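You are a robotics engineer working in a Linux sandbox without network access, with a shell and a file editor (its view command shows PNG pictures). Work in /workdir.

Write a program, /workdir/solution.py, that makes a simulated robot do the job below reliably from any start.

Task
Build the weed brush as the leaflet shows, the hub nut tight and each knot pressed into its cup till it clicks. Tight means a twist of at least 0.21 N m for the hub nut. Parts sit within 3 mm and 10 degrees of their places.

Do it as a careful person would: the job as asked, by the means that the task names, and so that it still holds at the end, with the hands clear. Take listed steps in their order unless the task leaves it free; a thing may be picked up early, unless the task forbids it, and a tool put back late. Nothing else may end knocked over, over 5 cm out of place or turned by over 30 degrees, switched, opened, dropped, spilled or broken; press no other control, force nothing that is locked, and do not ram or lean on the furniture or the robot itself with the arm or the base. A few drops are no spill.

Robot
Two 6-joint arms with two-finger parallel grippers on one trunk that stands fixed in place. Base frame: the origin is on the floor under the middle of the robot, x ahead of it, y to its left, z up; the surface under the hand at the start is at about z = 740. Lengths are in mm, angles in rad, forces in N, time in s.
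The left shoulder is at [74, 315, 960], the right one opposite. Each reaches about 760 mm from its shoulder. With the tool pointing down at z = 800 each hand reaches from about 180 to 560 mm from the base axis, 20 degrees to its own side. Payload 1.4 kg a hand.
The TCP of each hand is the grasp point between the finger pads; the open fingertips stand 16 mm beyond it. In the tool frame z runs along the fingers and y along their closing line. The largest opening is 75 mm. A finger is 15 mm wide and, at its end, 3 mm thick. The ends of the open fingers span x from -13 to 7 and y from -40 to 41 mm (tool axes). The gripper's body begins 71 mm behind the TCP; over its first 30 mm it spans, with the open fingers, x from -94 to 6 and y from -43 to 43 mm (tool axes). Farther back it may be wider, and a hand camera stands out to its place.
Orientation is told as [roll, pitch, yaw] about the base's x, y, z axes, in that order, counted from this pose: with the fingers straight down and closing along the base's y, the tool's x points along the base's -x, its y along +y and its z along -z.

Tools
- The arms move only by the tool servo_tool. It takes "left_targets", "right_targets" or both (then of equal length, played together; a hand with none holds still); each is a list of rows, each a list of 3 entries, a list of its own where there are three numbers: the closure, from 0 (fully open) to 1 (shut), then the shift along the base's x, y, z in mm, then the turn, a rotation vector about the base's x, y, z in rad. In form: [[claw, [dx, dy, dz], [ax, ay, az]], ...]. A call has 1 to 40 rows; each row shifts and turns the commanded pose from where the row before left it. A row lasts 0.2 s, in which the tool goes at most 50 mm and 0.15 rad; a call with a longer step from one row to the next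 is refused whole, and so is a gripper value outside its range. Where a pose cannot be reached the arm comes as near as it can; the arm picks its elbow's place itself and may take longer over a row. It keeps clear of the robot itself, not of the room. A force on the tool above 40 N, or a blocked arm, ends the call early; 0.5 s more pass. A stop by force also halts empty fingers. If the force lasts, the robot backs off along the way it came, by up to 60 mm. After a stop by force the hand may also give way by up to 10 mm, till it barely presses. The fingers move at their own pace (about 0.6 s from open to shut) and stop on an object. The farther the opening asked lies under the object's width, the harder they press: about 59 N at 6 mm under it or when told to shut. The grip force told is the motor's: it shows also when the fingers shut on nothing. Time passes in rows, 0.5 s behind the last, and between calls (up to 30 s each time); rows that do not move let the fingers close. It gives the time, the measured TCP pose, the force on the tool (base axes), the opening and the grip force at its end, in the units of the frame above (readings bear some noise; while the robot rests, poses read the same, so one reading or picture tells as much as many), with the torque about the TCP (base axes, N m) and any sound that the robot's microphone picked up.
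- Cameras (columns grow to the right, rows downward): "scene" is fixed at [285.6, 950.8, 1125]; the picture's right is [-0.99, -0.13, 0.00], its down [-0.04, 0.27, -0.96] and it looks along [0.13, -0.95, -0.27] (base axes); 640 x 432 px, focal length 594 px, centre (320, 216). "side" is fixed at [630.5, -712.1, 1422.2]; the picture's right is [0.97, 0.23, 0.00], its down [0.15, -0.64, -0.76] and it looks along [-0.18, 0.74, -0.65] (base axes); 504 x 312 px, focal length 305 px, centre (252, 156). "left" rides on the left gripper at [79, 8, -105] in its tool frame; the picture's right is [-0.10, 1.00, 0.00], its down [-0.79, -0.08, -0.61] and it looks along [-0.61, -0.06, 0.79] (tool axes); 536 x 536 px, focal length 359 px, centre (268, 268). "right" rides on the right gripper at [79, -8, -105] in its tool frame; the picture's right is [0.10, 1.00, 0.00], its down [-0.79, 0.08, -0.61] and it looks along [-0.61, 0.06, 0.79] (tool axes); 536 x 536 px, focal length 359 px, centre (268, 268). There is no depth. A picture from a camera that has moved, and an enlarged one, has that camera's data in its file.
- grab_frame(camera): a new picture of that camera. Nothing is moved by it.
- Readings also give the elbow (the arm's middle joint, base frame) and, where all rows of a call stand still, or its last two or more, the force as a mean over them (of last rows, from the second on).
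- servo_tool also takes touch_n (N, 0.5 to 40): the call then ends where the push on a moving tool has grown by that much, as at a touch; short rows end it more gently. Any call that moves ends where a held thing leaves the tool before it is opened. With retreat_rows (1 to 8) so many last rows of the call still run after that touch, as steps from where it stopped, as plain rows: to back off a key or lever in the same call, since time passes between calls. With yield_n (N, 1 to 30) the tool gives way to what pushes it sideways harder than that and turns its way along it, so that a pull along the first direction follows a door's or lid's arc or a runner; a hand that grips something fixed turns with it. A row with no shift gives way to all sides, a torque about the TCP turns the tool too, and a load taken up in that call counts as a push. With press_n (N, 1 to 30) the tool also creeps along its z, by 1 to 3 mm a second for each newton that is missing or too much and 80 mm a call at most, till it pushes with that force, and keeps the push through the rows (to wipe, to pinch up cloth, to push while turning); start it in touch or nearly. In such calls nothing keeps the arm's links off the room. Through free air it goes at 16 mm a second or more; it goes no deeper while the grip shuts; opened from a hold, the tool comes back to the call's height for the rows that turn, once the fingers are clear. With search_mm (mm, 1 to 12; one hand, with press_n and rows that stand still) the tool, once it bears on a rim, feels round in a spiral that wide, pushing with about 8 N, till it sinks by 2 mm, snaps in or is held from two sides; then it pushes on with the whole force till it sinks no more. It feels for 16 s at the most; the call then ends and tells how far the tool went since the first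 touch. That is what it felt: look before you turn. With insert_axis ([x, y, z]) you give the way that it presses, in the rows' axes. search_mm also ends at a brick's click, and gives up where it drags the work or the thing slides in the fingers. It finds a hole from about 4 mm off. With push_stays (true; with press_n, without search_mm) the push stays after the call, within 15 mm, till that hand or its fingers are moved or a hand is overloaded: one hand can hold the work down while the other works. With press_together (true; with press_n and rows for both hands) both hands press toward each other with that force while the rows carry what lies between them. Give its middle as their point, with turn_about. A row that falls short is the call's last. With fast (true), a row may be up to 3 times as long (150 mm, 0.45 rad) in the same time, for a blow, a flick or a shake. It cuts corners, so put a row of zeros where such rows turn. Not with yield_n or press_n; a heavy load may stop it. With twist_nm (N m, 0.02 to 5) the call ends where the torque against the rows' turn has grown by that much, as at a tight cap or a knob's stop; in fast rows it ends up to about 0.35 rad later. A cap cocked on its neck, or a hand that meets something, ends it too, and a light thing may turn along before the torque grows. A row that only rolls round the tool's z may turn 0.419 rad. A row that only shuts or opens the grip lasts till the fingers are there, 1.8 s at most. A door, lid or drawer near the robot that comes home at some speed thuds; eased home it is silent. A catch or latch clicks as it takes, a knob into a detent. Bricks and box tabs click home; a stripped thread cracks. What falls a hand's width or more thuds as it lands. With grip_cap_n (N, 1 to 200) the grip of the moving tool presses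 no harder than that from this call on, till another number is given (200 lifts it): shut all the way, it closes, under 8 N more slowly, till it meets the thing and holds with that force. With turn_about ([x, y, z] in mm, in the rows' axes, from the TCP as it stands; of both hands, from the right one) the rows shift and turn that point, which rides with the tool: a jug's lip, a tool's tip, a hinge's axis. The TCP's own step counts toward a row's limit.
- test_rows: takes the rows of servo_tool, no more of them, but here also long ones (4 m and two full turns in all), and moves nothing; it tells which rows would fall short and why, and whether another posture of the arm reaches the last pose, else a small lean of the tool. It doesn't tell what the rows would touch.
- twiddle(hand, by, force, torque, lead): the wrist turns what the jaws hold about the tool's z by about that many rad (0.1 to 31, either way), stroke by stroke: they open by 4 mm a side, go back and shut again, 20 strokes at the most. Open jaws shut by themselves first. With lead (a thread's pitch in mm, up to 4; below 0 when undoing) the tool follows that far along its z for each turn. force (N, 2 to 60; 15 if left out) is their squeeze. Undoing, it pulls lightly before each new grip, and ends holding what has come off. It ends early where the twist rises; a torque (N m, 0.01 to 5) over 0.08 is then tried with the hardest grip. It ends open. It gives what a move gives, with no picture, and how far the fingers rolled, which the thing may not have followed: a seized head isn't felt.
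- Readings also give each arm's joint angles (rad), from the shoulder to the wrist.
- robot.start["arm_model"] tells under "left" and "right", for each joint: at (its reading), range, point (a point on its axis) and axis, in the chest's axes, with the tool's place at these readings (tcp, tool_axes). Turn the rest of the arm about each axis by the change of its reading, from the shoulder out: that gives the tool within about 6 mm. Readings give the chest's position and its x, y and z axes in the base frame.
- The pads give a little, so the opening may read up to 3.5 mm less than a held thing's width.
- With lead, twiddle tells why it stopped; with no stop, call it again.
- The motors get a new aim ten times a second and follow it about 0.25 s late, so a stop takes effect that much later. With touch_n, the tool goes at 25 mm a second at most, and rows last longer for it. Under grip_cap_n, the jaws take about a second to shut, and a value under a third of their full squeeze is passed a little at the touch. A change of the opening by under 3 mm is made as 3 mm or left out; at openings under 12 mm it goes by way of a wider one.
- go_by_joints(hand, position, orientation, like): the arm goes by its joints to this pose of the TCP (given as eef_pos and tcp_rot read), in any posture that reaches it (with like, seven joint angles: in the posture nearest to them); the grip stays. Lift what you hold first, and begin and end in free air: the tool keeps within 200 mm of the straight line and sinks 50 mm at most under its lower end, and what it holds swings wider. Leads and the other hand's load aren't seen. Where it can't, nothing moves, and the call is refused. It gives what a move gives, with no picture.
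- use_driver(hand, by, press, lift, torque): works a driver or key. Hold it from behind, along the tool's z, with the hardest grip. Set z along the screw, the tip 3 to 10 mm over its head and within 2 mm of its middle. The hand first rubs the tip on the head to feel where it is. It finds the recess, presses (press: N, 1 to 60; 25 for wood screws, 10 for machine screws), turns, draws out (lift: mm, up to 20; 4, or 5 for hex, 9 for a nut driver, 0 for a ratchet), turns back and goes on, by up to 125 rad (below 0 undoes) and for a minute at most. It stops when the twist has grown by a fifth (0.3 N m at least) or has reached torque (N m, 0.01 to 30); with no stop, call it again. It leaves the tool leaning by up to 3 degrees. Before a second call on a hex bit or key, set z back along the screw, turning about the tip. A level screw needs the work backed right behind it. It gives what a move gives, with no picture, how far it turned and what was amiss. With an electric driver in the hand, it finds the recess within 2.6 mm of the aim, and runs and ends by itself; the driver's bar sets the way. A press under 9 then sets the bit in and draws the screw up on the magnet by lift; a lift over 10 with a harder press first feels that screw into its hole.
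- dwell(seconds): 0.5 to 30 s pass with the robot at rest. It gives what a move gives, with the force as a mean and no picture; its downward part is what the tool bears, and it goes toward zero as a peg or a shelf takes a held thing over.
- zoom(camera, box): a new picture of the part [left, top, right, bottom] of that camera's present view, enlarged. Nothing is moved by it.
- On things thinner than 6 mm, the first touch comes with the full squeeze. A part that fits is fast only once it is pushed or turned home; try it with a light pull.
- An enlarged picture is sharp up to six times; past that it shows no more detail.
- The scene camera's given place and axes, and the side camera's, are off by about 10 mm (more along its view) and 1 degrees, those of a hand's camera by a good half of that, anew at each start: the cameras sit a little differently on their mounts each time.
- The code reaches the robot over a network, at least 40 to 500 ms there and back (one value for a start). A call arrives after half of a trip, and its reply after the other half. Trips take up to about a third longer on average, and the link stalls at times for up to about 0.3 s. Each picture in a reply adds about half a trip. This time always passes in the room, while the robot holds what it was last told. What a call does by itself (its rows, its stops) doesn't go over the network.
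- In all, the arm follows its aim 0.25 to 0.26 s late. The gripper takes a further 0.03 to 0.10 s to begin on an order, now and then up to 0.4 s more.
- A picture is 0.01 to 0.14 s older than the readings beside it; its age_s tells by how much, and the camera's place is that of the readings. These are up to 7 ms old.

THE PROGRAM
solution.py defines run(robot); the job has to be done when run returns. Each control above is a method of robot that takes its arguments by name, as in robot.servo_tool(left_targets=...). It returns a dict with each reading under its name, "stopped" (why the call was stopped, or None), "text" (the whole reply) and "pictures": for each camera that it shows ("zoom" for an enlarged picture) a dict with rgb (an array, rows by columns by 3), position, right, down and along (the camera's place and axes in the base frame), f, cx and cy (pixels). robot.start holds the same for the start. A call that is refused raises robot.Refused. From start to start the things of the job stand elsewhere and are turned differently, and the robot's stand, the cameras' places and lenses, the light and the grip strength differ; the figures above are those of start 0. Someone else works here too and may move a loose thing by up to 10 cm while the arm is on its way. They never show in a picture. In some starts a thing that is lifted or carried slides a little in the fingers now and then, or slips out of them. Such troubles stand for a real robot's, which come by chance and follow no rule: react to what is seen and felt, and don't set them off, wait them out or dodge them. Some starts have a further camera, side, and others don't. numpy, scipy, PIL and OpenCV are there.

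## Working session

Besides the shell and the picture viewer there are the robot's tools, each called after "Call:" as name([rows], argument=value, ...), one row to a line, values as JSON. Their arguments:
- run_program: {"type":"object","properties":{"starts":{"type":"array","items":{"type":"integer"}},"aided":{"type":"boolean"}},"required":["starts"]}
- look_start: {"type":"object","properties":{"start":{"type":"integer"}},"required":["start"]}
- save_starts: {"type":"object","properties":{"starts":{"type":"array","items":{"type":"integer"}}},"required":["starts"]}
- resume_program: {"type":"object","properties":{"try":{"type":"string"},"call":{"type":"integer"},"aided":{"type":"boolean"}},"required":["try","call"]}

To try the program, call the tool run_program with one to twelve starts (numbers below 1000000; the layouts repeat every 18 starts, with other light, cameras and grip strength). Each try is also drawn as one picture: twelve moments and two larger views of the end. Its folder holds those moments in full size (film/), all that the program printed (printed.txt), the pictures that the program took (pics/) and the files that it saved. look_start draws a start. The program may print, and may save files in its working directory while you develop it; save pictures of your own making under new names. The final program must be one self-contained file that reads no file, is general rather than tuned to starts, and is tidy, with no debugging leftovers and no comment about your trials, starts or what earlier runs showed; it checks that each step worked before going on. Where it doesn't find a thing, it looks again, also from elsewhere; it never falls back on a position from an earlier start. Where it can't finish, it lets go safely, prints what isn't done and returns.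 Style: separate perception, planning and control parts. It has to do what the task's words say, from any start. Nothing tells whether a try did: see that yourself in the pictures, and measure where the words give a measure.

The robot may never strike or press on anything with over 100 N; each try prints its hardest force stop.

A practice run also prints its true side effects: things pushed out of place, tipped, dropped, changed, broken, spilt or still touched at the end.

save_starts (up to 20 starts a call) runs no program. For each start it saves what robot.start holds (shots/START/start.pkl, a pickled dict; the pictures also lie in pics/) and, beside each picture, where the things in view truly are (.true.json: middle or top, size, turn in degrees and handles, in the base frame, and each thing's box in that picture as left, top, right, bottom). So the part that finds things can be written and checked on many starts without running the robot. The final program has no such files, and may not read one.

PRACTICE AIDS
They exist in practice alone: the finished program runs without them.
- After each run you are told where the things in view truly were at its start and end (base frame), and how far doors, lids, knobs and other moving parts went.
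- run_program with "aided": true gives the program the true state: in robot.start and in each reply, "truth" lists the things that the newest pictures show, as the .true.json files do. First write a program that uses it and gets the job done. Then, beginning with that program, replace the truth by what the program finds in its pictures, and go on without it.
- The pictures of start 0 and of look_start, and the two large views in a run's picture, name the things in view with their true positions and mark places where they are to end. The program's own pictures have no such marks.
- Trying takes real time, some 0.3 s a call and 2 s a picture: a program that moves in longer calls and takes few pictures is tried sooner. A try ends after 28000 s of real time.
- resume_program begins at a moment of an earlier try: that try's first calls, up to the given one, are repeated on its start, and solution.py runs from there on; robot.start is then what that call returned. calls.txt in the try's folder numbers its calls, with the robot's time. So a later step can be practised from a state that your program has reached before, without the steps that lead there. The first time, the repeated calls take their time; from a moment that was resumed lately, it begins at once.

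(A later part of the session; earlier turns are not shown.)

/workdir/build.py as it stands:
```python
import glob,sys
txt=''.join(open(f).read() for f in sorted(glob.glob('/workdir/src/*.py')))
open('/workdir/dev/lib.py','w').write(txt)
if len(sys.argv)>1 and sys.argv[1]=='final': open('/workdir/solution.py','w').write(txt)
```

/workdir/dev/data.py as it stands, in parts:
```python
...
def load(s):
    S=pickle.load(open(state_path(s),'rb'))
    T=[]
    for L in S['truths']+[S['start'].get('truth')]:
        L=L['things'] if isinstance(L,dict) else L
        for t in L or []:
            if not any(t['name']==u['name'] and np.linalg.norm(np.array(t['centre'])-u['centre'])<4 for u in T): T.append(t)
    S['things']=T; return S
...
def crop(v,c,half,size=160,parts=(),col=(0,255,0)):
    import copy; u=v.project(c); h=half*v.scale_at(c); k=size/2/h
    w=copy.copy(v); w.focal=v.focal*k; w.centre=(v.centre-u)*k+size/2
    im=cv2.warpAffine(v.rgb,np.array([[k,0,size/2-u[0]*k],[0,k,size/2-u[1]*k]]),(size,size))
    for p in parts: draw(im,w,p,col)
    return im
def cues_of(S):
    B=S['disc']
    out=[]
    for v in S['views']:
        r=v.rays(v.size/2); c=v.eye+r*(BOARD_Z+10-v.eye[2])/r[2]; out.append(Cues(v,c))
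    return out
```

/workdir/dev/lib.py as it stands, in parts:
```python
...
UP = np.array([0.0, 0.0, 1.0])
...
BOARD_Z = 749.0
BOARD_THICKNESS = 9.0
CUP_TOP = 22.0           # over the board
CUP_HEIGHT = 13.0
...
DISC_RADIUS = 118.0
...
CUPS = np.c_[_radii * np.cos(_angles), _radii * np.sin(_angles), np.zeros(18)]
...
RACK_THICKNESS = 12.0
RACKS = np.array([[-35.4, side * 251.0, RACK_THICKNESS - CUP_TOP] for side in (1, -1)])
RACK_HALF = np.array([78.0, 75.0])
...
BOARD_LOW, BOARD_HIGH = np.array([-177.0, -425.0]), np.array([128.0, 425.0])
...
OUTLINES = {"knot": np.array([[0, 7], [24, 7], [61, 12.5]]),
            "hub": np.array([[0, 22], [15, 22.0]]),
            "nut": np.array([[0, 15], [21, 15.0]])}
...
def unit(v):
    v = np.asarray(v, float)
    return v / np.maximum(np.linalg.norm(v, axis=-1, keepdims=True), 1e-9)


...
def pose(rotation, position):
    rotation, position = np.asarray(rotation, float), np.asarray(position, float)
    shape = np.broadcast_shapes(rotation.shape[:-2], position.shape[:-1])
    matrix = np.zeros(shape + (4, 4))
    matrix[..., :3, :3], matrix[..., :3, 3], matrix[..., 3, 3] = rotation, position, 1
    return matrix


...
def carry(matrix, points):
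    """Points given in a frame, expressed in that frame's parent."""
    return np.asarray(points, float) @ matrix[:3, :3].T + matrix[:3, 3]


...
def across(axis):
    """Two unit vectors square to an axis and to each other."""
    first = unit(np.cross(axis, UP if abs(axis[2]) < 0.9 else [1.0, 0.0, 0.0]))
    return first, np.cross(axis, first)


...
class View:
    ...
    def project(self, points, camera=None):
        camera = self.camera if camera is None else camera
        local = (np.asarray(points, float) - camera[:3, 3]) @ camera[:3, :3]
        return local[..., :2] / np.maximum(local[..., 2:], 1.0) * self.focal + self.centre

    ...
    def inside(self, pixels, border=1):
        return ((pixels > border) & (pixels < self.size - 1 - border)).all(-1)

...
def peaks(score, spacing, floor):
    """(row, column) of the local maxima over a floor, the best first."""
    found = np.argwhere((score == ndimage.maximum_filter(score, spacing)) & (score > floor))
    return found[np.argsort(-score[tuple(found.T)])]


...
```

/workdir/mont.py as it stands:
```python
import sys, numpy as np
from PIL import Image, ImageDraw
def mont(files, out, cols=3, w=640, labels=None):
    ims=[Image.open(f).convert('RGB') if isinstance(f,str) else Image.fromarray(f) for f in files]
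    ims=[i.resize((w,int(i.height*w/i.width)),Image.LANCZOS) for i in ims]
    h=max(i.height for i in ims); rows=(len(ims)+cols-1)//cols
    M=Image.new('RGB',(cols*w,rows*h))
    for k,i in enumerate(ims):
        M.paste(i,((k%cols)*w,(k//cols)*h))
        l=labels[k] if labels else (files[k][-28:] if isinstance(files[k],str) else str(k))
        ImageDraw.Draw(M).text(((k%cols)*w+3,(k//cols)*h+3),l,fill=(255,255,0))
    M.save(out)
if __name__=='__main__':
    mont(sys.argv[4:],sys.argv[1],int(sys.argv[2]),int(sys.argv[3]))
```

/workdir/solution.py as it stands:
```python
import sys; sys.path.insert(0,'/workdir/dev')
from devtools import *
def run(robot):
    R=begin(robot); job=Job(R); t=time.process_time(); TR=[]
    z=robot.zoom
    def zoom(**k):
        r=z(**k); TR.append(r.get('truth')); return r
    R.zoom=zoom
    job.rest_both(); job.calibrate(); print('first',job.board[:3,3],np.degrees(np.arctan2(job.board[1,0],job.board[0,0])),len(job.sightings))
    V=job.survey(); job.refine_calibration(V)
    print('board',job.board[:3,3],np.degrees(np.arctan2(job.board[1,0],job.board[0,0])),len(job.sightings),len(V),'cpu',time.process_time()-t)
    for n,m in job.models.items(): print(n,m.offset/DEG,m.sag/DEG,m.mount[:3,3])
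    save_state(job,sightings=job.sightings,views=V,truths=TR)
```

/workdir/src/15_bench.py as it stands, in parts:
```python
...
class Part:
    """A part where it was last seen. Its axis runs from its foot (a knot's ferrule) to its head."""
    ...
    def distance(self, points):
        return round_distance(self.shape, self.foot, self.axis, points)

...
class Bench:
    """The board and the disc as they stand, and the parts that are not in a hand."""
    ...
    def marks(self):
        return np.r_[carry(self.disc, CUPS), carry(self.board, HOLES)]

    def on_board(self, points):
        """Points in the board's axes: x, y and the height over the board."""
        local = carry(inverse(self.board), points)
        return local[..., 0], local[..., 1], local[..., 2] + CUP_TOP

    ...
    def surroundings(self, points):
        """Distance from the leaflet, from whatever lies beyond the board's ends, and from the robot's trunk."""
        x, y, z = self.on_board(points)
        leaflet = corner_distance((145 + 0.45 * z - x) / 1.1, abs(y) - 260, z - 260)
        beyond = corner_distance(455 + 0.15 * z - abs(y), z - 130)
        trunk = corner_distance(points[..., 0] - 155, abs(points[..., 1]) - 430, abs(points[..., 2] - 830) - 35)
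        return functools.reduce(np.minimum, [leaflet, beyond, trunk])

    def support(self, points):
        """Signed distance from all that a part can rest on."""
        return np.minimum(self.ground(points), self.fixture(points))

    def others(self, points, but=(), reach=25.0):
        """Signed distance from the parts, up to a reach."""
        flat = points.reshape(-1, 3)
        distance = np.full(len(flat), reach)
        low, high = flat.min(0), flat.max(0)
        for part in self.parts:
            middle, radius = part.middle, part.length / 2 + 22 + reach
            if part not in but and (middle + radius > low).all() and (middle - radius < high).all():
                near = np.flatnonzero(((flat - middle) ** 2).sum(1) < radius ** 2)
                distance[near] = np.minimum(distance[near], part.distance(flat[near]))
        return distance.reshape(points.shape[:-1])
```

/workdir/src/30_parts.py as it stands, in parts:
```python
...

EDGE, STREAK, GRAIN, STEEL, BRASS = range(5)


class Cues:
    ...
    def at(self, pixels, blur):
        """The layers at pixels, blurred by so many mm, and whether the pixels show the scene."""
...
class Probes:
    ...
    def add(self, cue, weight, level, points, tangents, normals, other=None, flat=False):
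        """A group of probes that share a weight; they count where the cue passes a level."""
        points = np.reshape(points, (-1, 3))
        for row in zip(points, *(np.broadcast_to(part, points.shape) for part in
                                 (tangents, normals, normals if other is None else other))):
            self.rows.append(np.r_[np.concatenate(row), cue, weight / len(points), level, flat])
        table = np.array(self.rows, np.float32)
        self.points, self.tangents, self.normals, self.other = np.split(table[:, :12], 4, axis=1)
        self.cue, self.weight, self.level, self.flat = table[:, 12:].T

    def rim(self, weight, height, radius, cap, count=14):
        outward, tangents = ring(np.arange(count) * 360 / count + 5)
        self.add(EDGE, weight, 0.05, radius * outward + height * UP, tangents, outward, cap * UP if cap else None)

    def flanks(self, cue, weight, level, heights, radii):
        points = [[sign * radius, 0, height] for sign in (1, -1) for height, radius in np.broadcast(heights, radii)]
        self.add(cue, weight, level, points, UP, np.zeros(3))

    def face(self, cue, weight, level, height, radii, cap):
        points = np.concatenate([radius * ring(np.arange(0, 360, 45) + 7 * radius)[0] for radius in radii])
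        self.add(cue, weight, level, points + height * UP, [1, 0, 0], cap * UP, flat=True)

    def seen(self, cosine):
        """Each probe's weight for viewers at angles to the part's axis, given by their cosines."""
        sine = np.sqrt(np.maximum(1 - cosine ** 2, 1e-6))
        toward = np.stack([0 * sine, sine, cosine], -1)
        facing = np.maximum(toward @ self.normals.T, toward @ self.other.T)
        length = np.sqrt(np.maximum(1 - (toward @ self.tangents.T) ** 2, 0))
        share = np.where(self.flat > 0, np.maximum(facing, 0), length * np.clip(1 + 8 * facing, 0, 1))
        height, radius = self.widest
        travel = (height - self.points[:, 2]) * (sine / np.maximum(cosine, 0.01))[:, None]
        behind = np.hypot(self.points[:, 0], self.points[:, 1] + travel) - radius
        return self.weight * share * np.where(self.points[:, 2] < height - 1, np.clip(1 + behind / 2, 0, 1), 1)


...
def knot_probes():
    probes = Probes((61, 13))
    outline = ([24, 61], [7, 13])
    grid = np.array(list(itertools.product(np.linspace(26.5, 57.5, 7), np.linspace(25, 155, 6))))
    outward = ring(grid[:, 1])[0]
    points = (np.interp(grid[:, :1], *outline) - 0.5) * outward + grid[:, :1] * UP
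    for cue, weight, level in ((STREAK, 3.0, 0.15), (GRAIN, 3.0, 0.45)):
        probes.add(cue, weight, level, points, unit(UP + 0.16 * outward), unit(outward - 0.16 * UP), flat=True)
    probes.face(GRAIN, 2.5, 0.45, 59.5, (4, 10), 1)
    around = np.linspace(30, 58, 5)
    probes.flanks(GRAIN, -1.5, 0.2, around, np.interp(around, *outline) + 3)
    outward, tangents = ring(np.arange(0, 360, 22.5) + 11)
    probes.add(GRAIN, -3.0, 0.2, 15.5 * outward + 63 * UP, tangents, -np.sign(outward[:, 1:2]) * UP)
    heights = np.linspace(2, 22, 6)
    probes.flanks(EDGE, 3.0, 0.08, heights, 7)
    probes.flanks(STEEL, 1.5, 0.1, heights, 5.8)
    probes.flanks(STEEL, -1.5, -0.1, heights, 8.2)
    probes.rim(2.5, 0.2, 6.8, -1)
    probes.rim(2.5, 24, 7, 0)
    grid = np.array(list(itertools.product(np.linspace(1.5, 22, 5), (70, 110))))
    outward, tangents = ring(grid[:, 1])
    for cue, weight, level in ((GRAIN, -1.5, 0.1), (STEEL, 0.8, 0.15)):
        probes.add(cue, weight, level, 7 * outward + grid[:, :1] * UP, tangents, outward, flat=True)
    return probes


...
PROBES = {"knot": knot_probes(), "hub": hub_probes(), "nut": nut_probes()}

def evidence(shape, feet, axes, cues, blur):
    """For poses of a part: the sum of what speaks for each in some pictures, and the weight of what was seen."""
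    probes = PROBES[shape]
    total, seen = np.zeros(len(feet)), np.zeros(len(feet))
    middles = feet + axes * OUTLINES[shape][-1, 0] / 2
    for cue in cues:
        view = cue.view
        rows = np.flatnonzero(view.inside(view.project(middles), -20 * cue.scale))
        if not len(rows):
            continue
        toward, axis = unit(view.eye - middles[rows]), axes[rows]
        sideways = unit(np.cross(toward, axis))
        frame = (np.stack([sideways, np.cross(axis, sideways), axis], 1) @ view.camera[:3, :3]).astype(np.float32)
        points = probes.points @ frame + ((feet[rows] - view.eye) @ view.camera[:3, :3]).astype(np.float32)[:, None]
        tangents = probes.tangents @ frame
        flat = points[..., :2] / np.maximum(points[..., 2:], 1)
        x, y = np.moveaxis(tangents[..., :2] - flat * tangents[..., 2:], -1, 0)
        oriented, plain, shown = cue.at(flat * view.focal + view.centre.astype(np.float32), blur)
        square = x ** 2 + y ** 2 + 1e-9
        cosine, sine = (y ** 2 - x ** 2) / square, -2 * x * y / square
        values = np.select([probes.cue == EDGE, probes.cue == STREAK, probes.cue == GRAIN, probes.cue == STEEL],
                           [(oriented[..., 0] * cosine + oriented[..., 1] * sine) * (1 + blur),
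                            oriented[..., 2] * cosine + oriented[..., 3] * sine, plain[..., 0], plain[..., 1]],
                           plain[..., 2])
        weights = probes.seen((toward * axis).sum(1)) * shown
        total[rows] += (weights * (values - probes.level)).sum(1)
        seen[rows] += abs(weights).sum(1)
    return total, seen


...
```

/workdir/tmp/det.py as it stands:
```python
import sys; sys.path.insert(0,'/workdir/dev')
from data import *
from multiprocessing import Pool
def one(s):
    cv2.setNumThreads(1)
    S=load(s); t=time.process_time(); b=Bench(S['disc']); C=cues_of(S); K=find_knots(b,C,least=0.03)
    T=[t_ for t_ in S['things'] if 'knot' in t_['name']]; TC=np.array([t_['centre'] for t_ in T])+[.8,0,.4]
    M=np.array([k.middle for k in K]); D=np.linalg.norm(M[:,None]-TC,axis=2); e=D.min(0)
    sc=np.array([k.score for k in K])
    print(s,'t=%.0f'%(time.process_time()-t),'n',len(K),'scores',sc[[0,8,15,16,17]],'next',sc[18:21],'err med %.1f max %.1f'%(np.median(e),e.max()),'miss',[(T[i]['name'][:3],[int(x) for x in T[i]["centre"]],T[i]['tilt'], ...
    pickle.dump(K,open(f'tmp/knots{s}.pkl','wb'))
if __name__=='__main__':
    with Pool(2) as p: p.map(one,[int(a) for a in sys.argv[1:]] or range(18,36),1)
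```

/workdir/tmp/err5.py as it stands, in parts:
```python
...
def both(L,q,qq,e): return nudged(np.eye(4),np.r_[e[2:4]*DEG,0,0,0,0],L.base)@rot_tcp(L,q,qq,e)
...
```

View /workdir/tmp/a.png

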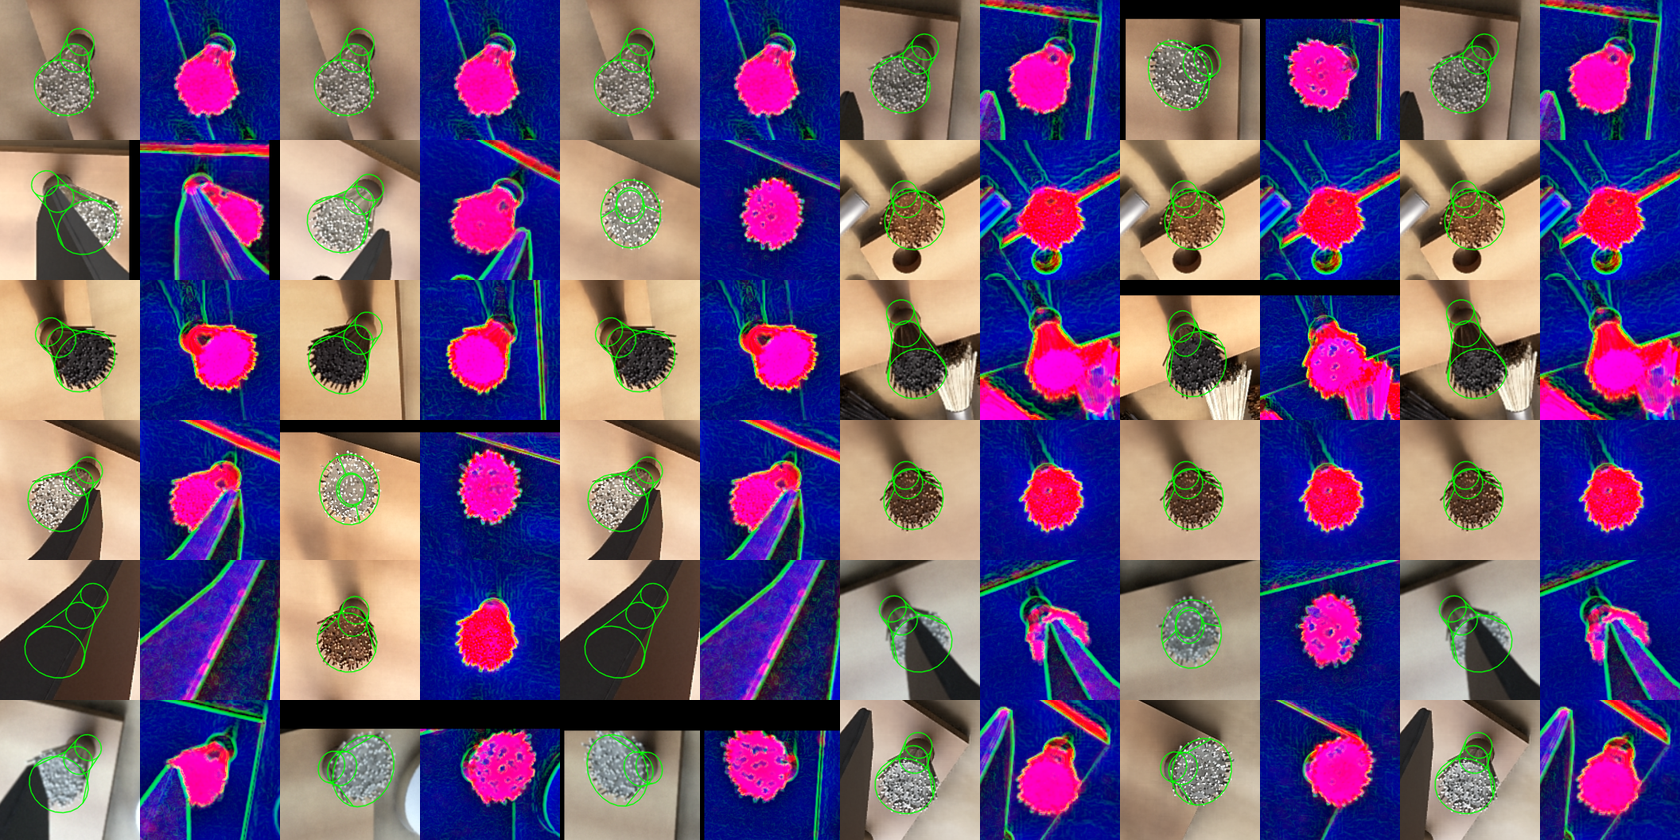

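```bash
cd /workdir && python3 - <<'EOF'
import re
p='src/15_bench.py'; s=open(p).read()
s=s.replace('''    def others(self, points''','''    def level(self, points):
        """Height of the flat surface under points: the table, the board, a rack or the disc."""
        x, y, z = self.on_board(points)
        board = (x > BOARD_LOW[0]) & (x < BOARD_HIGH[0]) & (abs(y) < BOARD_HIGH[1])
        rack = (abs(x - RACKS[0, 0]) < RACK_HALF[0]) & (abs(abs(y) - RACKS[0, 1]) < RACK_HALF[1])
        return BOARD_Z + np.select([np.hypot(x, y) < DISC_RADIUS, rack, board],
                                   [CUP_TOP - CUP_HEIGHT + 1, RACK_THICKNESS, 0], -BOARD_THICKNESS)

    def others(self, points''')
open(p,'w').write(s)
p='src/30_parts.py'; s=open(p).read()
i=s.index('def evidence(')
s=s[:i]+'''def evidence(shape, feet, axes, cues, blur, buried=0.0):
    """For poses of a part: the sum of what speaks for each in some pictures, and the most that could have.

    The part is hidden from its foot up to the height buried.
    """
    probes = PROBES[shape]
    total, most = np.zeros(len(feet)), np.zeros(len(feet))
    middles = feet + axes * OUTLINES[shape][-1, 0] / 2
    exposed = probes.points[:, 2] >= np.broadcast_to(buried, len(feet))[:, None]
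    for cue in cues:
        view = cue.view
        rows = np.flatnonzero(view.inside(view.project(middles), -20 * cue.scale))
        if not len(rows):
            continue
        toward, axis = unit(view.eye - middles[rows]), axes[rows]
        sideways = unit(np.cross(toward, axis))
        frame = (np.stack([sideways, np.cross(axis, sideways), axis], 1) @ view.camera[:3, :3]).astype(np.float32)
        points = probes.points @ frame + ((feet[rows] - view.eye) @ view.camera[:3, :3]).astype(np.float32)[:, None]
        tangents = probes.tangents @ frame
        flat = points[..., :2] / np.maximum(points[..., 2:], 1)
        x, y = np.moveaxis(tangents[..., :2] - flat * tangents[..., 2:], -1, 0)
        oriented, plain, shown = cue.at(flat * view.focal + view.centre.astype(np.float32), blur)
        square = x ** 2 + y ** 2 + 1e-9
        cosine, sine = (y ** 2 - x ** 2) / square, -2 * x * y / square
        values = np.select([probes.cue == EDGE, probes.cue == STREAK, probes.cue == GRAIN, probes.cue == STEEL],
                           [(oriented[..., 0] * cosine + oriented[..., 1] * sine) * (1 + blur),
                            oriented[..., 2] * cosine + oriented[..., 3] * sine, plain[..., 0], plain[..., 1]],
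                           plain[..., 2])
        weights = probes.seen((toward * axis).sum(1)) * shown * exposed[rows]
        total[rows] += (weights * (values - probes.level)).sum(1)
        most[rows] += weights @ (probes.ideal - probes.level)
        if DEBUG is not None:
            DEBUG.append((weights, values))
    return total, most


DEBUG = None


def in_socket(bench, feet, axes):
    """Whether knots stand in a rack's hole or a cup."""
    apart = np.linalg.norm(feet[:, None, :2] - bench.marks[:, :2], axis=2).min(1)
    return (apart < 5) & (axes[:, 2] > 0.95)


def settled(bench, shape, feet, axes):
    """The poses of plain rest near given ones: standing on an end, or lying on the rims of both."""
    (_, foot_radius), (length, head_radius) = OUTLINES[shape][[0, -1]]
    middles = feet + axes * length / 2
    standing = abs(axes[:, 2:]) > 0.7
    flat = unit(axes * [1, 1, 0])
    low = bench.level(middles - flat * (length / 2 - 3)) + foot_radius
    high = bench.level(middles + flat * (length / 2 - 3)) + head_radius
    slope = ((high - low) / length)[:, None]
    axes = np.where(standing, np.sign(axes[:, 2:]) * UP, flat * np.sqrt(1 - slope ** 2) + slope * UP)
    ground = bench.level(middles)
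    if shape == "knot":
        ground = np.where(in_socket(bench, middles, axes) & (ground > BOARD_Z + 11), BOARD_Z, ground)
    middles[:, 2] = np.where(standing[:, 0], ground + length / 2, (low + high) / 2)
    return middles - axes * length / 2, axes


def restless(bench, shape, feet, axes):
    """A penalty for poses in which a part would float or lie inside the bench."""
    heights = np.linspace(0, OUTLINES[shape][-1, 0], 6)[:, None, None]
    down = axes * axes[:, 2:] - UP
    down /= np.maximum(np.linalg.norm(down, axis=1, keepdims=True), 0.2)
    gap = bench.support(feet + heights * axes + np.interp(heights, *OUTLINES[shape].T) * down).min(0)
    if shape == "knot":
        gap = np.where(in_socket(bench, feet, axes), np.minimum(feet[:, 2] - BOARD_Z, 0), gap)
    return np.minimum(0.05 * np.minimum(gap + 0.5, 0) ** 2, 3) + 0.8 * (1 - np.exp(-(np.maximum(gap - 0.5, 0) / 4) ** 2))


def climb(score, part, spread, rest=None, rounds=7, count=90):
    """A part's pose of the highest score near its present one, by sampling ever closer.

    spread is the first width in (mm, rad); rest turns any poses into those that are allowed.
    """
    random = np.random.default_rng(0)
    basis = np.array(across(part.axis))
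    mean, root = np.zeros(5), np.diag([spread[0]] * 3 + [spread[1]] * 2)

    def poses(x):
        axes = unit(part.axis + x[:, 3:] @ basis)
        feet = part.middle - axes * part.length / 2 + x[:, :3]
        return rest(feet, axes) if rest else (feet, axes)

    for _ in range(rounds):
        steps = random.standard_normal((count // 2, 5)) @ root.T
        trials = mean + np.r_[steps, -steps]
        best = trials[np.argsort(-score(*poses(trials)))[:count // 7]]
        root = np.linalg.cholesky(0.75 * (best - mean).T @ (best - mean) / len(best) + 0.15 * root @ root.T)
        mean = best.mean(0)
    feet, axes = poses(mean[None])
    return replace(part, foot=feet[0], axis=axes[0])


def showing(cues, point, border=-15):
    return [cue for cue in cues if cue.view.inside(cue.view.project(point), border * cue.scale)]


def resting_evidence(bench, shape, feet, axes, cues, blur):
    buried = (RACK_THICKNESS + 1) * in_socket(bench, feet, axes) if shape == "knot" else 0.0
    return evidence(shape, feet, axes, cues, blur, buried)


def resting_score(bench, shape, cues, blur):
    def score(feet, axes):
        total = resting_evidence(bench, shape, feet, axes, cues, blur)[0]
        return total / max(len(cues), 1) ** 0.5 - restless(bench, shape, feet, axes)
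    return score


def quality(bench, part, cues):
    """How clearly pictures show a resting part at its pose, from 0 to about 1."""
    total, most = resting_evidence(bench, part.shape, part.foot[None], part.axis[None], cues, 0.5)
    return total[0] / (most[0] + 0.5)


def refined(bench, part, cues, plainly=False):
    """A resting part's pose, fitted to pictures from a first guess; plain rest goes before any other pose."""
    cues = showing(cues, part.middle)
    coarse, fine = (resting_score(bench, part.shape, cues, blur) for blur in (1.5, 0.5))
    fits = []
    for rest in [functools.partial(settled, bench, part.shape), None][:1 if plainly else 2]:
        fit = climb(fine, climb(coarse, part, (2.5, 0.12), rest, 5), (0.8, 0.04), rest, 5)
        score = fine(fit.foot[None], fit.axis[None])[0]
        fits.append((score if rest else 0.85 * score - 0.4, fit))
    return max(fits, key=lambda entry: entry[0])[1]


def search_grid(bench, step, heights):
    """Points over the board and the table round it: an array of x, y and height."""
    x, y, z = np.meshgrid(np.arange(-235, 146, step), np.arange(-460, 461, step), heights, indexing="ij")
    return carry(bench.board, np.stack([x, y, z - CUP_TOP], -1))


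def pooled(grid, cues, layer, blur):
    """A plain layer at points: between its mean and its least value in the views that show them."""
    total, count, least = np.zeros(grid.shape[:-1]), np.zeros(grid.shape[:-1]), np.ones(grid.shape[:-1])
    for cue in cues:
        near = cue.view.inside(cue.view.project(grid[:, :, grid.shape[2] // 2]), -40 * cue.scale)
        if near.any():
            _, plain, shown = cue.at(cue.view.project(grid[near]), blur)
            total[near] += plain[..., layer] * shown
            count[near] += shown
            least[near] = np.minimum(least[near], plain[..., layer] + 1 - shown)
    mean = total / (count + 0.2)
    return (mean + np.minimum(least, mean)) / 2


def knot_guesses(bench, head, cues):
    """The few most likely poses of a knot whose bristles are near a point."""
    random = np.random.default_rng(0)
    heading, slope = random.uniform(0, 2 * np.pi, 600), np.zeros(600)
    slope[:80] = np.pi / 2
    axes = np.c_[np.cos(slope) * np.cos(heading), np.cos(slope) * np.sin(heading), np.sin(slope)]
    feet = head + random.normal(0, 3, (600, 3)) - axes * random.uniform(38, 52, (600, 1))
    feet, axes = settled(bench, "knot", feet, axes)
    scores = resting_score(bench, "knot", cues, 1.5)(feet, axes)
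    guesses = []
    for index in np.argsort(-scores)[:60]:
        if scores[index] > max(0.6 * scores.max(), 0.2) and all(guess.axis @ axes[index] < 0.85 for guess in guesses):
            guesses.append(Part("knot", feet[index], axes[index]))
    return guesses[:3]


def overlap(first, second):
    """How deep two parts' axes lie in each other."""
    return -min(a.distance(b.at(np.linspace(3, b.length - 3, 12))).min() for a, b in ((first, second), (second, first)))


def find_knots(bench, cues, least=0.12):
    """Knots that some pictures show and that the bench doesn't list yet, the clearest first."""
    grid = search_grid(bench, 4.0, np.array([3.0, 12, 23, 52, 64]))
    bristles = pooled(grid, cues, 0, 4.0) * (bench.surroundings(grid) > 0) * (bench.others(grid) > 2)
    heads = [grid[tuple(index)] for index in peaks(bristles, (5, 5, 3), 0.35)[:90]]
    found = []
    for head in heads:
        if any(score > 0.6 and part.distance(head) < 1 for score, part in found):
            continue
        near = showing(cues, head)
        for guess in knot_guesses(bench, head, near):
            part = refined(bench, guess, near, plainly=True)
            found.append((quality(bench, part, cues), part))
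    kept = []
    for score, part in sorted(found, key=lambda entry: -entry[0]):
        if score > least and all(overlap(part, other) < 0 for other in kept + bench.parts):
            part = refined(bench, part, cues)
            part.score = score
            kept.append(part)
    return kept
'''
s=s.replace('''        self.cue, self.weight, self.level, self.flat = table[:, 12:].T
''','''        self.cue, self.weight, self.level, self.flat = table[:, 12:].T
        self.ideal = np.where(self.weight > 0, np.array(FULL_CUE)[self.cue.astype(int)], self.level - 0.2)
        self.group = np.r_[getattr(self, "group", []), [len(set(getattr(self, "group", [])))] * len(points)]
''')
s=s.replace('''EDGE, STREAK, GRAIN, STEEL, BRASS = range(5)
''','''EDGE, STREAK, GRAIN, STEEL, BRASS = range(5)
FULL_CUE = (0.4, 0.6, 1.0, 0.6, 1.0)
''')
open(p,'w').write(s)
EOF
python3 build.py; cat > tmp/t.py <<'EOF'
import sys; sys.path.insert(0,'/workdir/dev')
from data import *
from multiprocessing import Pool
def groups(b,p,C):
    lib.DEBUG=[]; q=quality(b,p,C); D=lib.DEBUG; lib.DEBUG=None
    P=PROBES[p.shape]; W=np.array([abs(d[0][0]) for d in D]); V=np.array([d[1][0] for d in D])
    return q,np.array([[W[:,P.group==g].sum(),(W*V)[:,P.group==g].sum()/(W[:,P.group==g].sum()+1e-6)] for g in range(int(P.group.max())+1)])
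def one(s):
    cv2.setNumThreads(1)
    S=load(s); t=time.process_time(); b=Bench(S['disc']); C=cues_of(S); K=find_knots(b,C,least=0.05)
    T=[t_ for t_ in S['things'] if 'knot' in t_['name']]; TC=np.array([t_['centre'] for t_ in T])+[.8,0,.4]
    M=np.array([k.middle for k in K]); D=np.linalg.norm(M[:,None]-TC,axis=2); e=D.min(0)
    sc=np.array([k.score for k in K])
    print(s,'t=%.0f'%(time.process_time()-t),'n',len(K),'scores',sc[[0,8,15,16,17]],'next',sc[18:21],'err med %.1f max %.1f'%(np.median(e),e.max()),'miss',[(T[i]['name'][:3],[int(x) for x in T[i]["centre"]],T[i]['tilt'],float(round(e[i],1)),int(D[:,i].argmin())) for i in range(len(T)) if e[i]>3 or D[:,i].argmin()>17],flush=True)
    pickle.dump(K,open(f'tmp/knots{s}.pkl','wb'))
    pickle.dump([(D[i].min(),k,*groups(b,k,C)) for i,k in enumerate(K)],open(f'tmp/groups{s}.pkl','wb'))
if __name__=='__main__':
    with Pool(2) as p: p.map(one,[int(a) for a in sys.argv[1:]] or range(18,36),1)
EOF
cp tmp/t.py tmp/det.py; time ./py tmp/det.py
```

```text
18 t=21 n 34 scores [0.86 0.62 0.43 0.4  0.4 ] next [0.37 0.28 0.26] err med 1.0 max 4.2 miss [('bro', [353, -330, 758], 85, 4.2, 4)]
19 t=24 n 37 scores [1.03 0.61 0.43 0.39 0.32] next [0.31 0.29 0.29] err med 1.7 max 14.7 miss [('whi', [410, -165, 779], 0, 3.6, 25), ('bro', [470, 337, 779], 0, 1.6, 21), ('bro', [470, -221, 779], 0, 14.7, 13), ('bro', [401, -360, 758], 85, 3.4, 0)]
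20 t=19 n 30 scores [1.04 0.74 0.47 0.41 0.41] next [0.39 0.32 0.23] err med 1.6 max 53.5 miss [('whi', [534, 245, 758], 85, 5.1, 11), ('bro', [331, 190, 779], 0, 53.5, 7), ('bla', [420, 288, 779], 0, 1.8, 18), ('bla', [480, 231, 779], 0, 0.6, 22)]
21 t=17 n 27 scores [1.01 0.63 0.42 0.42 0.42] next [0.34 0.28 0.22] err med 1.7 max 25.4 miss [('whi', [410, 225, 779], 0, 25.4, 21), ('whi', [368, 267, 758], 85, 3.3, 1), ('bro', [519, 371, 758], 85, 3.7, 5)]
22 t=19 n 29 scores [1.05 0.71 0.33 0.33 0.33] next [0.31 0.3  0.28] err med 1.6 max 57.7 miss [('whi', [360, -271, 779], 0, 3.1, 15), ('bro', [420, -215, 779], 0, 1.7, 19), ('bro', [420, -271, 779], 0, 57.7, 19), ('bro', [372, -403, 758], 85, 4.6, 11), ('bla', [480, 231, 779], 0, 21.8, 24)]
23 t=20 n 32 scores [0.91 0.75 0.45 0.44 0.4 ] next [0.4  0.4  0.32] err med 2.3 max 54.3 miss [('whi', [360, -271, 779], 0, 2.6, 22), ('bro', [529, 134, 758], 85, 3.0, 5), ('bro', [420, 231, 779], 0, 12.9, 16), ('bro', [420, -271, 779], 0, 13.6, 14), ('bla', [480, 175, 779], 0, 54.3, 12)]
25 t=17 n 25 scores [0.84 0.7  0.44 0.43 0.39] next [0.37 0.34 0.24] err med 1.5 max 7.5 miss [('whi', [410, 281, 779], 0, 1.7, 18), ('whi', [385, 363, 758], 85, 7.5, 7), ('bro', [470, 337, 779], 0, 1.5, 19)]
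24 t=21 n 39 scores [0.93 0.74 0.47 0.43 0.38] next [0.37 0.35 0.32] err med 2.1 max 13.7 miss [('whi', [360, 225, 779], 0, 13.7, 27), ('whi', [360, -165, 779], 0, 2.5, 21), ('bro', [420, 337, 779], 0, 2.2, 26), ('bro', [518, -207, 758], 85, 3.7, 6), ('bla', [480, 225, 779], 0, 1.9, 33), ('bla', [523, 240, 758], 85, 3.7, 10)]
26 t=15 n 26 scores [0.87 0.71 0.33 0.32 0.29] next [0.24 0.24 0.19] err med 2.1 max 24.6 miss [('whi', [326, 361, 758], 85, 18.7, 21), ('whi', [360, -165, 779], 0, 1.1, 22), ('whi', [475, -327, 758], 85, 24.6, 19), ('bro', [420, 281, 779], 0, 12.1, 20), ('bro', [578, -189, 758], 84, 18.3, 25)]
27 t=17 n 29 scores [0.86 0.7  0.49 0.47 0.44] next [0.41 0.41 0.32] err med 2.0 max 29.1 miss [('whi', [410, 281, 779], 0, 3.2, 14), ('bro', [406, 195, 779], 0, 1.9, 20), ('bro', [470, 281, 779], 0, 29.1, 28), ('bro', [470, -221, 779], 0, 13.6, 12)]
29 t=18 n 31 scores [0.9  0.56 0.38 0.35 0.33] next [0.29 0.24 0.23] err med 1.2 max 3.1 miss [('whi', [360, -165, 779], 0, 0.8, 23), ('bro', [420, -165, 779], 0, 1.1, 21), ('bro', [454, -316, 758], 85, 3.1, 7), ('bla', [480, 281, 779], 0, 1.2, 19)]
28 t=26 n 31 scores [0.98 0.58 0.43 0.42 0.35] next [0.33 0.28 0.23] err med 1.9 max 13.9 miss [('whi', [460, 281, 779], 0, 13.9, 19), ('whi', [392, -190, 758], 85, 3.4, 0), ('bro', [520, -221, 779], 0, 4.9, 18), ('bro', [384, -292, 757], 82, 3.4, 11)]
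30 t=20 n 29 scores [0.88 0.81 0.43 0.43 0.39] next [0.37 0.26 0.24] err med 1.5 max 13.0 miss [('whi', [410, 337, 779], 0, 3.0, 18), ('whi', [410, -221, 779], 0, 13.0, 20), ('bro', [373, -259, 758], 85, 3.1, 2)]
31 t=19 n 29 scores [1.01 0.64 0.37 0.36 0.26] next [0.23 0.17 0.15] err med 2.0 max 44.3 miss [('whi', [410, -165, 779], 0, 1.1, 18), ('bro', [470, 281, 779], 0, 13.4, 17), ('bro', [550, 365, 758], 85, 3.2, 7), ('bla', [530, 281, 779], 0, 44.3, 10)]
32 t=17 n 27 scores [0.96 0.75 0.36 0.36 0.35] next [0.33 0.32 0.32] err med 1.8 max 82.2 miss [('whi', [360, -165, 779], 0, 0.7, 21), ('bro', [480, 337, 779], 0, 0.8, 19), ('bro', [420, -221, 779], 0, 82.2, 21)]
33 t=19 n 28 scores [1.06 0.78 0.34 0.34 0.3 ] next [0.28 0.25 0.21] err med 1.5 max 13.4 miss [('whi', [363, 196, 779], 0, 0.9, 18), ('whi', [360, -165, 779], 0, 1.6, 23), ('bro', [420, 225, 779], 0, 1.5, 19), ('bro', [420, 281, 779], 0, 13.4, 16), ('bro', [539, -172, 758], 85, 5.3, 12), ('bro', [567, -308, 758], 85, 6.8, 4)]
34 t=21 n 31 scores [0.99 0.61 0.38 0.37 0.34] next [0.33 0.28 0.23] err med 1.8 max 13.4 miss [('bro', [346, 107, 779], 0, 13.4, 15)]
35 t=18 n 31 scores [0.89 0.67 0.44 0.43 0.41] next [0.31 0.31 0.3 ] err med 2.0 max 4.4 miss [('whi', [322, 231, 758], 85, 3.0, 2), ('whi', [360, 287, 779], 0, 3.3, 16), ('whi', [360, -215, 779], 0, 0.4, 25), ('whi', [360, -271, 779], 0, 1.2, 18), ('bro', [420, 231, 779], 0, 2.3, 21), ('bro', [420, 287, 779], 0, 3.2, 17), ('bro', [549, -207, 758], 85, 4.4, 11), ('bro', [332, -356, 758], 85, 3.5, 4)]multiprocessing.pool.RemoteTraceback: 
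"""
Traceback (most recent call last):
  File "/workdir/tmp/det.py", line 16, in one
    pickle.dump([(D[i].min(),k,*groups(b,k,C)) for i,k in enumerate(K)],open(f'tmp/groups{s}.pkl','wb'))
                                ~~~~~~^^^^^^^
  File "/workdir/tmp/det.py", line 7, in groups
    return q,np.array([[W[:,P.group==g].sum(),(W*V)[:,P.group==g].sum()/(W[:,P.group==g].sum()+1e-6)] for g in range(int(P.group.max())+1)])
                        ~^^^^^^^^^^^^^^
IndexError: too many indices for array: array is 1-dimensional, but 2 were indexed
"""

The above exception was the direct cause of the following exception:

Traceback (most recent call last):
  File "/workdir/tmp/det.py", line 18, in <module>
    with Pool(2) as p: p.map(one,[int(a) for a in sys.argv[1:]] or range(18,36),1)
                       ~~~~~^^^^^^^^^^^^^^^^^^^^^^^^^^^^^^^^^^^^^^^^^^^^^^^^^^^^^^
IndexError: too many indices for array: array is 1-dimensional, but 2 were indexed

real	2m56.152s
user	5m38.930s
sys	0m8.856s
```

```bash
cd /workdir && cat > tmp/g.py <<'EOF'
import sys; sys.path.insert(0,'/workdir/dev'); sys.path.insert(0,'/workdir/tmp')
from data import *
names='streak grain face flankG ring flankE steelIn steelOut rim0 rim24 ferG ferS'.split()
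print(names)
A={'lying':[],'stand':[],'falseL':[],'falseS':[]}; F=[]
for s in range(18,36):
    try: G=pickle.load(open(f'tmp/groups{s}.pkl','rb'))
    except Exception as e: continue
    S=None
    for d,k,q,g in G:
        st=k.axis[2]>.7
        if d<4: A['stand' if st else 'lying'].append((q,g))
        elif k.score>0.25 : F.append((s,k,q))
for n in ('lying','stand'):
    G=np.array([g for q,g in A[n]]); Q=np.array([q for q,g in A[n]])
    print(n,len(G),np.percentile(Q,[0,10,50,90])); print(' w',G[:,:,0].mean(0))
    for pc in (10,50,90): print(' ',pc,np.array([np.percentile(G[G[:,j,0]>0.1,j,1],pc) if (G[:,j,0]>0.1).any() else 0 for j in range(G.shape[1])]))
ims=[];L=[]
for s in (19,20,23,24,27):
    S=load(s)
    for s_,k,q in F:
        if s_==s:
            vs=sorted([v for v in S['views'] if v.inside(v.project(k.middle))],key=lambda v:np.linalg.norm(v.project(k.middle)-[268,200]))
            if vs: ims.append(crop(vs[0],k.middle,45,160,[k])); L.append('%d %.2f n%d'%(s,q,len(vs)))
mont.mont(ims,'tmp/a.png',10,160,labels=L)
EOF
./py tmp/g.py
```

```text
['streak', 'grain', 'face', 'flankG', 'ring', 'flankE', 'steelIn', 'steelOut', 'rim0', 'rim24', 'ferG', 'ferS']
lying 146 [0.37 0.56 0.73 0.92]
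 w [5.39 5.39 0.22 3.86 3.12 8.12 4.06 4.05 3.73 2.63 3.78 2.02]
  10 [ 0.44  0.82  0.82  0.01  0.    0.27  0.04 -0.4   0.01 -0.05  0.01  0.38]
  50 [ 0.59  0.95  1.    0.08  0.04  0.52  0.22 -0.23  0.23  0.16  0.04  0.63]
  90 [ 0.69  0.99  1.    0.19  0.19  0.83  0.44 -0.    0.48  0.43  0.15  0.77]
stand 63 [0.17 0.23 0.38 0.5 ]
 w [1.1  1.1  0.   1.36 2.8  1.58 0.77 0.8  0.13 3.33 0.65 0.34]
  10 [ 0.19  0.62  1.    0.05  0.    0.23 -0.38 -0.15  0.17  0.21  0.06 -0.5 ]
  50 [ 0.3   0.84  1.    0.12  0.02  0.38 -0.11  0.06  0.2   0.29  0.19 -0.25]
  90 [ 0.4   0.94  1.    0.35  0.21  0.57  0.17  0.46  0.24  0.49  0.42 -0.05]
```

View /workdir/tmp/a.png

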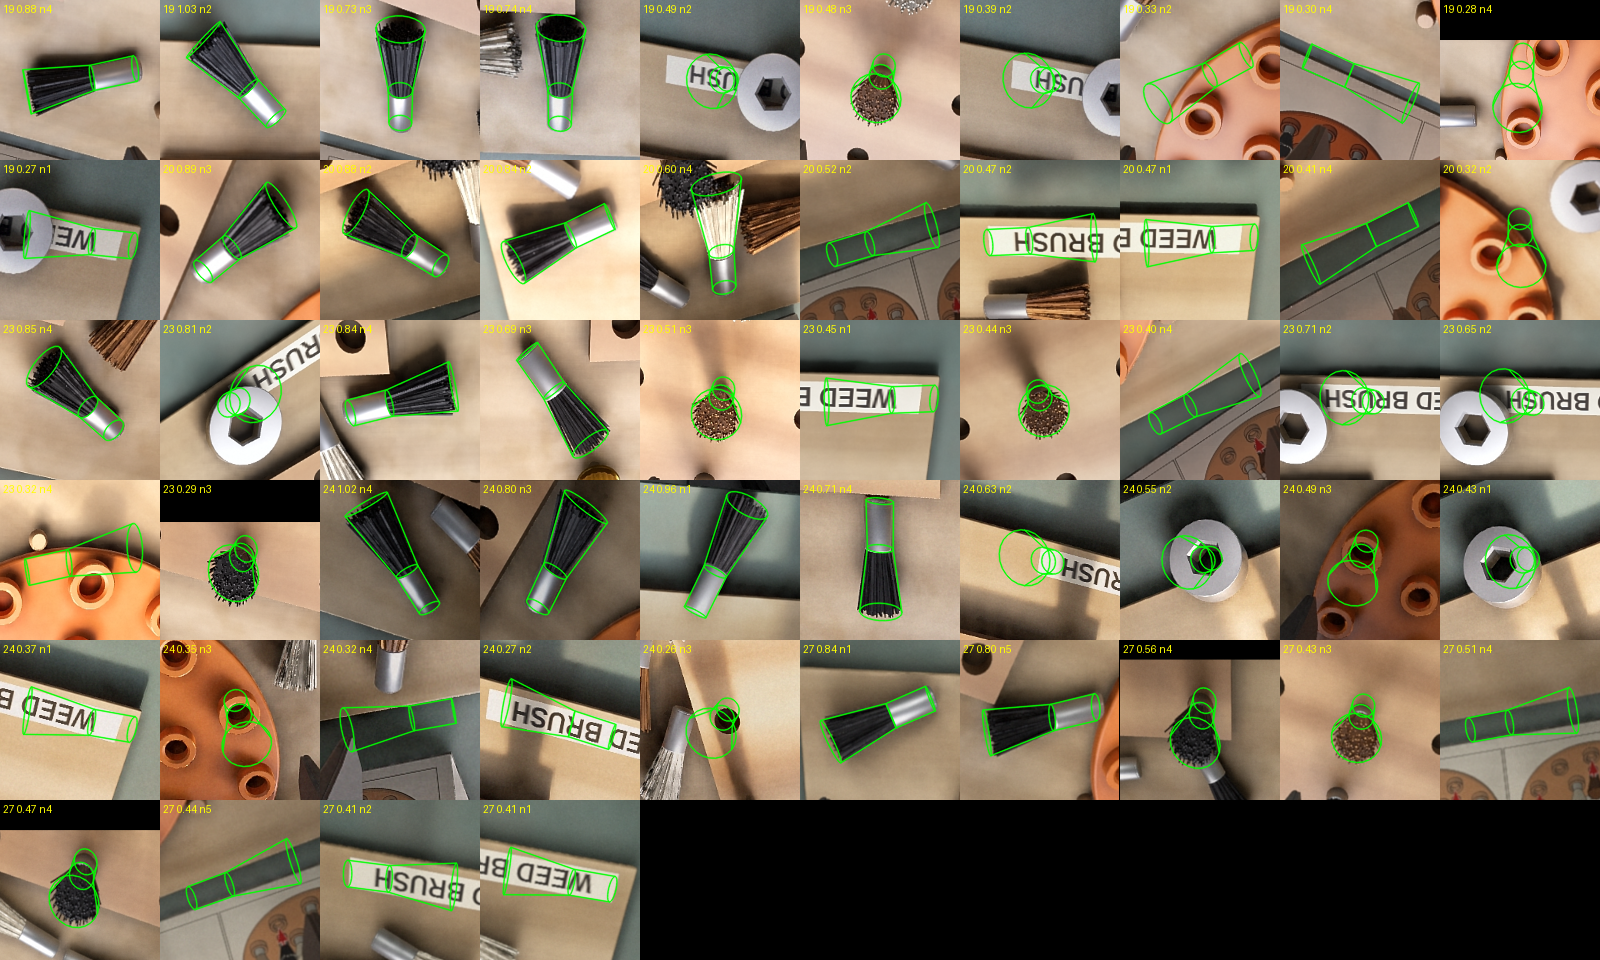

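```bash
cd /workdir && python3 - <<'EOF'
p='src/30_parts.py'; s=open(p).read()
s=s.replace("self.points[:, 2] < height - 1, np.clip","self.points[:, 2] < height - 2, np.clip")
s=s.replace("probes.face(GRAIN, 2.5, 0.45, 59.5, (4, 10), 1)","probes.face(GRAIN, 6.0, 0.6, 59.5, (4, 8, 11.5), 1)")
s=s.replace("((STREAK, 3.0, 0.15), (GRAIN, 3.0, 0.45))","((STREAK, 4.0, 0.25), (GRAIN, 4.0, 0.6))")
s=s.replace("probes.add(GRAIN, -3.0, 0.2, 15.5 * outward + 63 * UP","probes.add(GRAIN, -3.0, 0.25, 16 * outward + 62.5 * UP")
s=s.replace("probes.flanks(EDGE, 3.0, 0.08, heights, 7)","probes.flanks(EDGE, 2.5, 0.15, heights, 7)")
s=s.replace("probes.rim(2.5, 24, 7, 0)","probes.rim(1.5, 24, 7, 0)")
s=s.replace("FULL_CUE = (0.4, 0.6, 1.0, 0.6, 1.0)","FULL_CUE = (0.45, 0.6, 1.0, 0.5, 1.0)")
s=s.replace('''    if shape == "knot":
        gap = np.where(in_socket(bench, feet, axes), np.minimum(feet[:, 2] - BOARD_Z, 0), gap)
''','''    if shape == "knot":
        perched = (axes[:, 2] > 0.7) & (feet[:, 2] > BOARD_Z + 6)
        gap = np.where(in_socket(bench, feet, axes), np.minimum(feet[:, 2] - BOARD_Z, 0), gap + 3 * perched)
''')
s=s.replace('''    feet, axes = settled(bench, "knot", feet, axes)
    scores''','''    feet[:4] = bench.marks[len(CUPS):][np.argsort(np.linalg.norm(bench.marks[len(CUPS):] - head, axis=1))[:4]]
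    feet, axes = settled(bench, "knot", feet, axes)
    scores''')
open(p,'w').write(s)
p='tmp/det.py'; s=open(p).read()
s=s.replace("    P=PROBES[p.shape];","    if not D: return q,np.zeros((12,2))\n    P=PROBES[p.shape];")
open(p,'w').write(s)
EOF
python3 build.py; ./py tmp/det.py; ./py tmp/g.py
```

```text
18 t=19 n 18 scores [0.86 0.67 0.6  0.59 0.18] next [] err med 0.9 max 46.1 miss [('whi', [580, -171, 758], 85, 46.1, 3), ('bro', [353, -330, 758], 85, 4.3, 5)]
21 t=16 n 19 scores [0.99 0.64 0.43 0.42 0.37] next [0.27] err med 1.4 max 3.2 miss [('whi', [368, 267, 758], 85, 3.2, 1)]
20 t=16 n 20 scores [1.   0.71 0.47 0.44 0.39] next [0.3  0.27] err med 1.5 max 5.8 miss [('whi', [534, 245, 758], 85, 5.8, 15)]
22 t=16 n 19 scores [1.   0.71 0.59 0.57 0.25] next [0.18] err med 1.4 max 57.4 miss [('whi', [360, -271, 779], 0, 57.4, 12), ('bro', [372, -403, 758], 85, 4.6, 14)]
23 t=18 n 20 scores [0.91 0.74 0.61 0.57 0.46] next [0.26 0.09] err med 1.6 max 3.7 miss [('bro', [529, 134, 758], 85, 3.1, 5), ('bro', [420, -271, 779], 0, 3.7, 8)]
24 t=18 n 20 scores [0.96 0.75 0.59 0.59 0.44] next [0.2  0.07] err med 1.9 max 3.7 miss [('bro', [518, -207, 758], 85, 3.4, 8), ('bla', [523, 240, 758], 85, 3.7, 14)]
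25 t=15 n 20 scores [0.86 0.71 0.56 0.55 0.34] next [0.27 0.23] err med 1.3 max 7.9 miss [('whi', [385, 363, 758], 85, 7.9, 8)]
27 t=15 n 20 scores [0.81 0.64 0.54 0.52 0.48] next [0.24 0.2 ] err med 1.2 max 3.1 miss [('bro', [470, -221, 779], 0, 3.1, 11)]
29 t=16 n 18 scores [0.92 0.61 0.46 0.41 0.16] next [] err med 1.2 max 54.6 miss [('whi', [360, 281, 779], 0, 54.6, 12)]
30 t=16 n 18 scores [0.86 0.79 0.61 0.57 0.57] next [] err med 1.4 max 3.0 miss []
32 t=17 n 20 scores [0.91 0.7  0.63 0.62 0.57] next [0.3  0.11] err med 1.4 max 2.9 miss []
33 t=16 n 21 scores [1.06 0.78 0.48 0.31 0.3 ] next [0.22 0.19 0.16] err med 1.4 max 6.9 miss [('bro', [539, -172, 758], 85, 5.1, 15), ('bro', [567, -308, 758], 85, 6.9, 7)]
35 t=14 n 20 scores [0.86 0.66 0.56 0.56 0.39] next [0.25 0.23] err med 1.5 max 3.6 miss [('whi', [322, 231, 758], 85, 3.0, 3), ('bro', [549, -207, 758], 85, 3.6, 13), ('bro', [332, -356, 758], 85, 3.3, 4)]
['streak', 'grain', 'face', 'flankG', 'ring', 'flankE', 'steelIn', 'steelOut', 'rim0', 'rim24', 'ferG', 'ferS']
lying 154 [0.37 0.56 0.73 0.9 ]
 w [6.66 6.66 2.55 3.85 3.13 7.09 4.04 4.03 3.7  1.86 3.77 2.01]
  10 [ 0.44  0.83  0.82  0.01  0.    0.27  0.03 -0.4   0.04 -0.09  0.01  0.38]
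  50 [ 0.58  0.95  0.96  0.08  0.05  0.52  0.21 -0.24  0.29  0.09  0.04  0.63]
  90 [ 0.68  0.99  1.    0.19  0.23  0.81  0.44 -0.01  0.51  0.35  0.15  0.77]
stand 79 [0.17 0.41 0.59 0.7 ]
 w [1.18 1.18 9.04 1.25 2.69 1.25 0.68 0.72 0.14 2.19 0.6  0.32]
  10 [ 0.17  0.62  0.93  0.03  0.    0.21 -0.42 -0.14  0.17  0.16  0.06 -0.54]
  50 [ 0.31  0.85  0.96  0.12  0.02  0.39 -0.14  0.09  0.19  0.28  0.2  -0.29]
  90 [ 0.4   0.94  0.99  0.36  0.22  0.54  0.17  0.47  0.23  0.48  0.47 -0.06]multiprocessing.pool.RemoteTraceback: 
"""
Traceback (most recent call last):
  File "/workdir/tmp/det.py", line 15, in one
    print(s,'t=%.0f'%(time.process_time()-t),'n',len(K),'scores',sc[[0,8,15,16,17]],'next',sc[18:21],'err med %.1f max %.1f'%(np.median(e),e.max()),'miss',[(T[i]['name'][:3],[int(x) for x in T[i]["centre"]],T[i]['tilt'],float(round(e[i],1)),int(D[:,i].argmin())) for i in range(len(T)) if e[i]>3 or D[:,i].argmin()>17],flush=True)
                                                                 ~~^^^^^^^^^^^^^^^^
IndexError: index 17 is out of bounds for axis 0 with size 17
"""

The above exception was the direct cause of the following exception:

Traceback (most recent call last):
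  File "/workdir/tmp/det.py", line 19, in <module>
    with Pool(2) as p: p.map(one,[int(a) for a in sys.argv[1:]] or range(18,36),1)
                       ~~~~~^^^^^^^^^^^^^^^^^^^^^^^^^^^^^^^^^^^^^^^^^^^^^^^^^^^^^^
IndexError: index 17 is out of bounds for axis 0 with size 17
```

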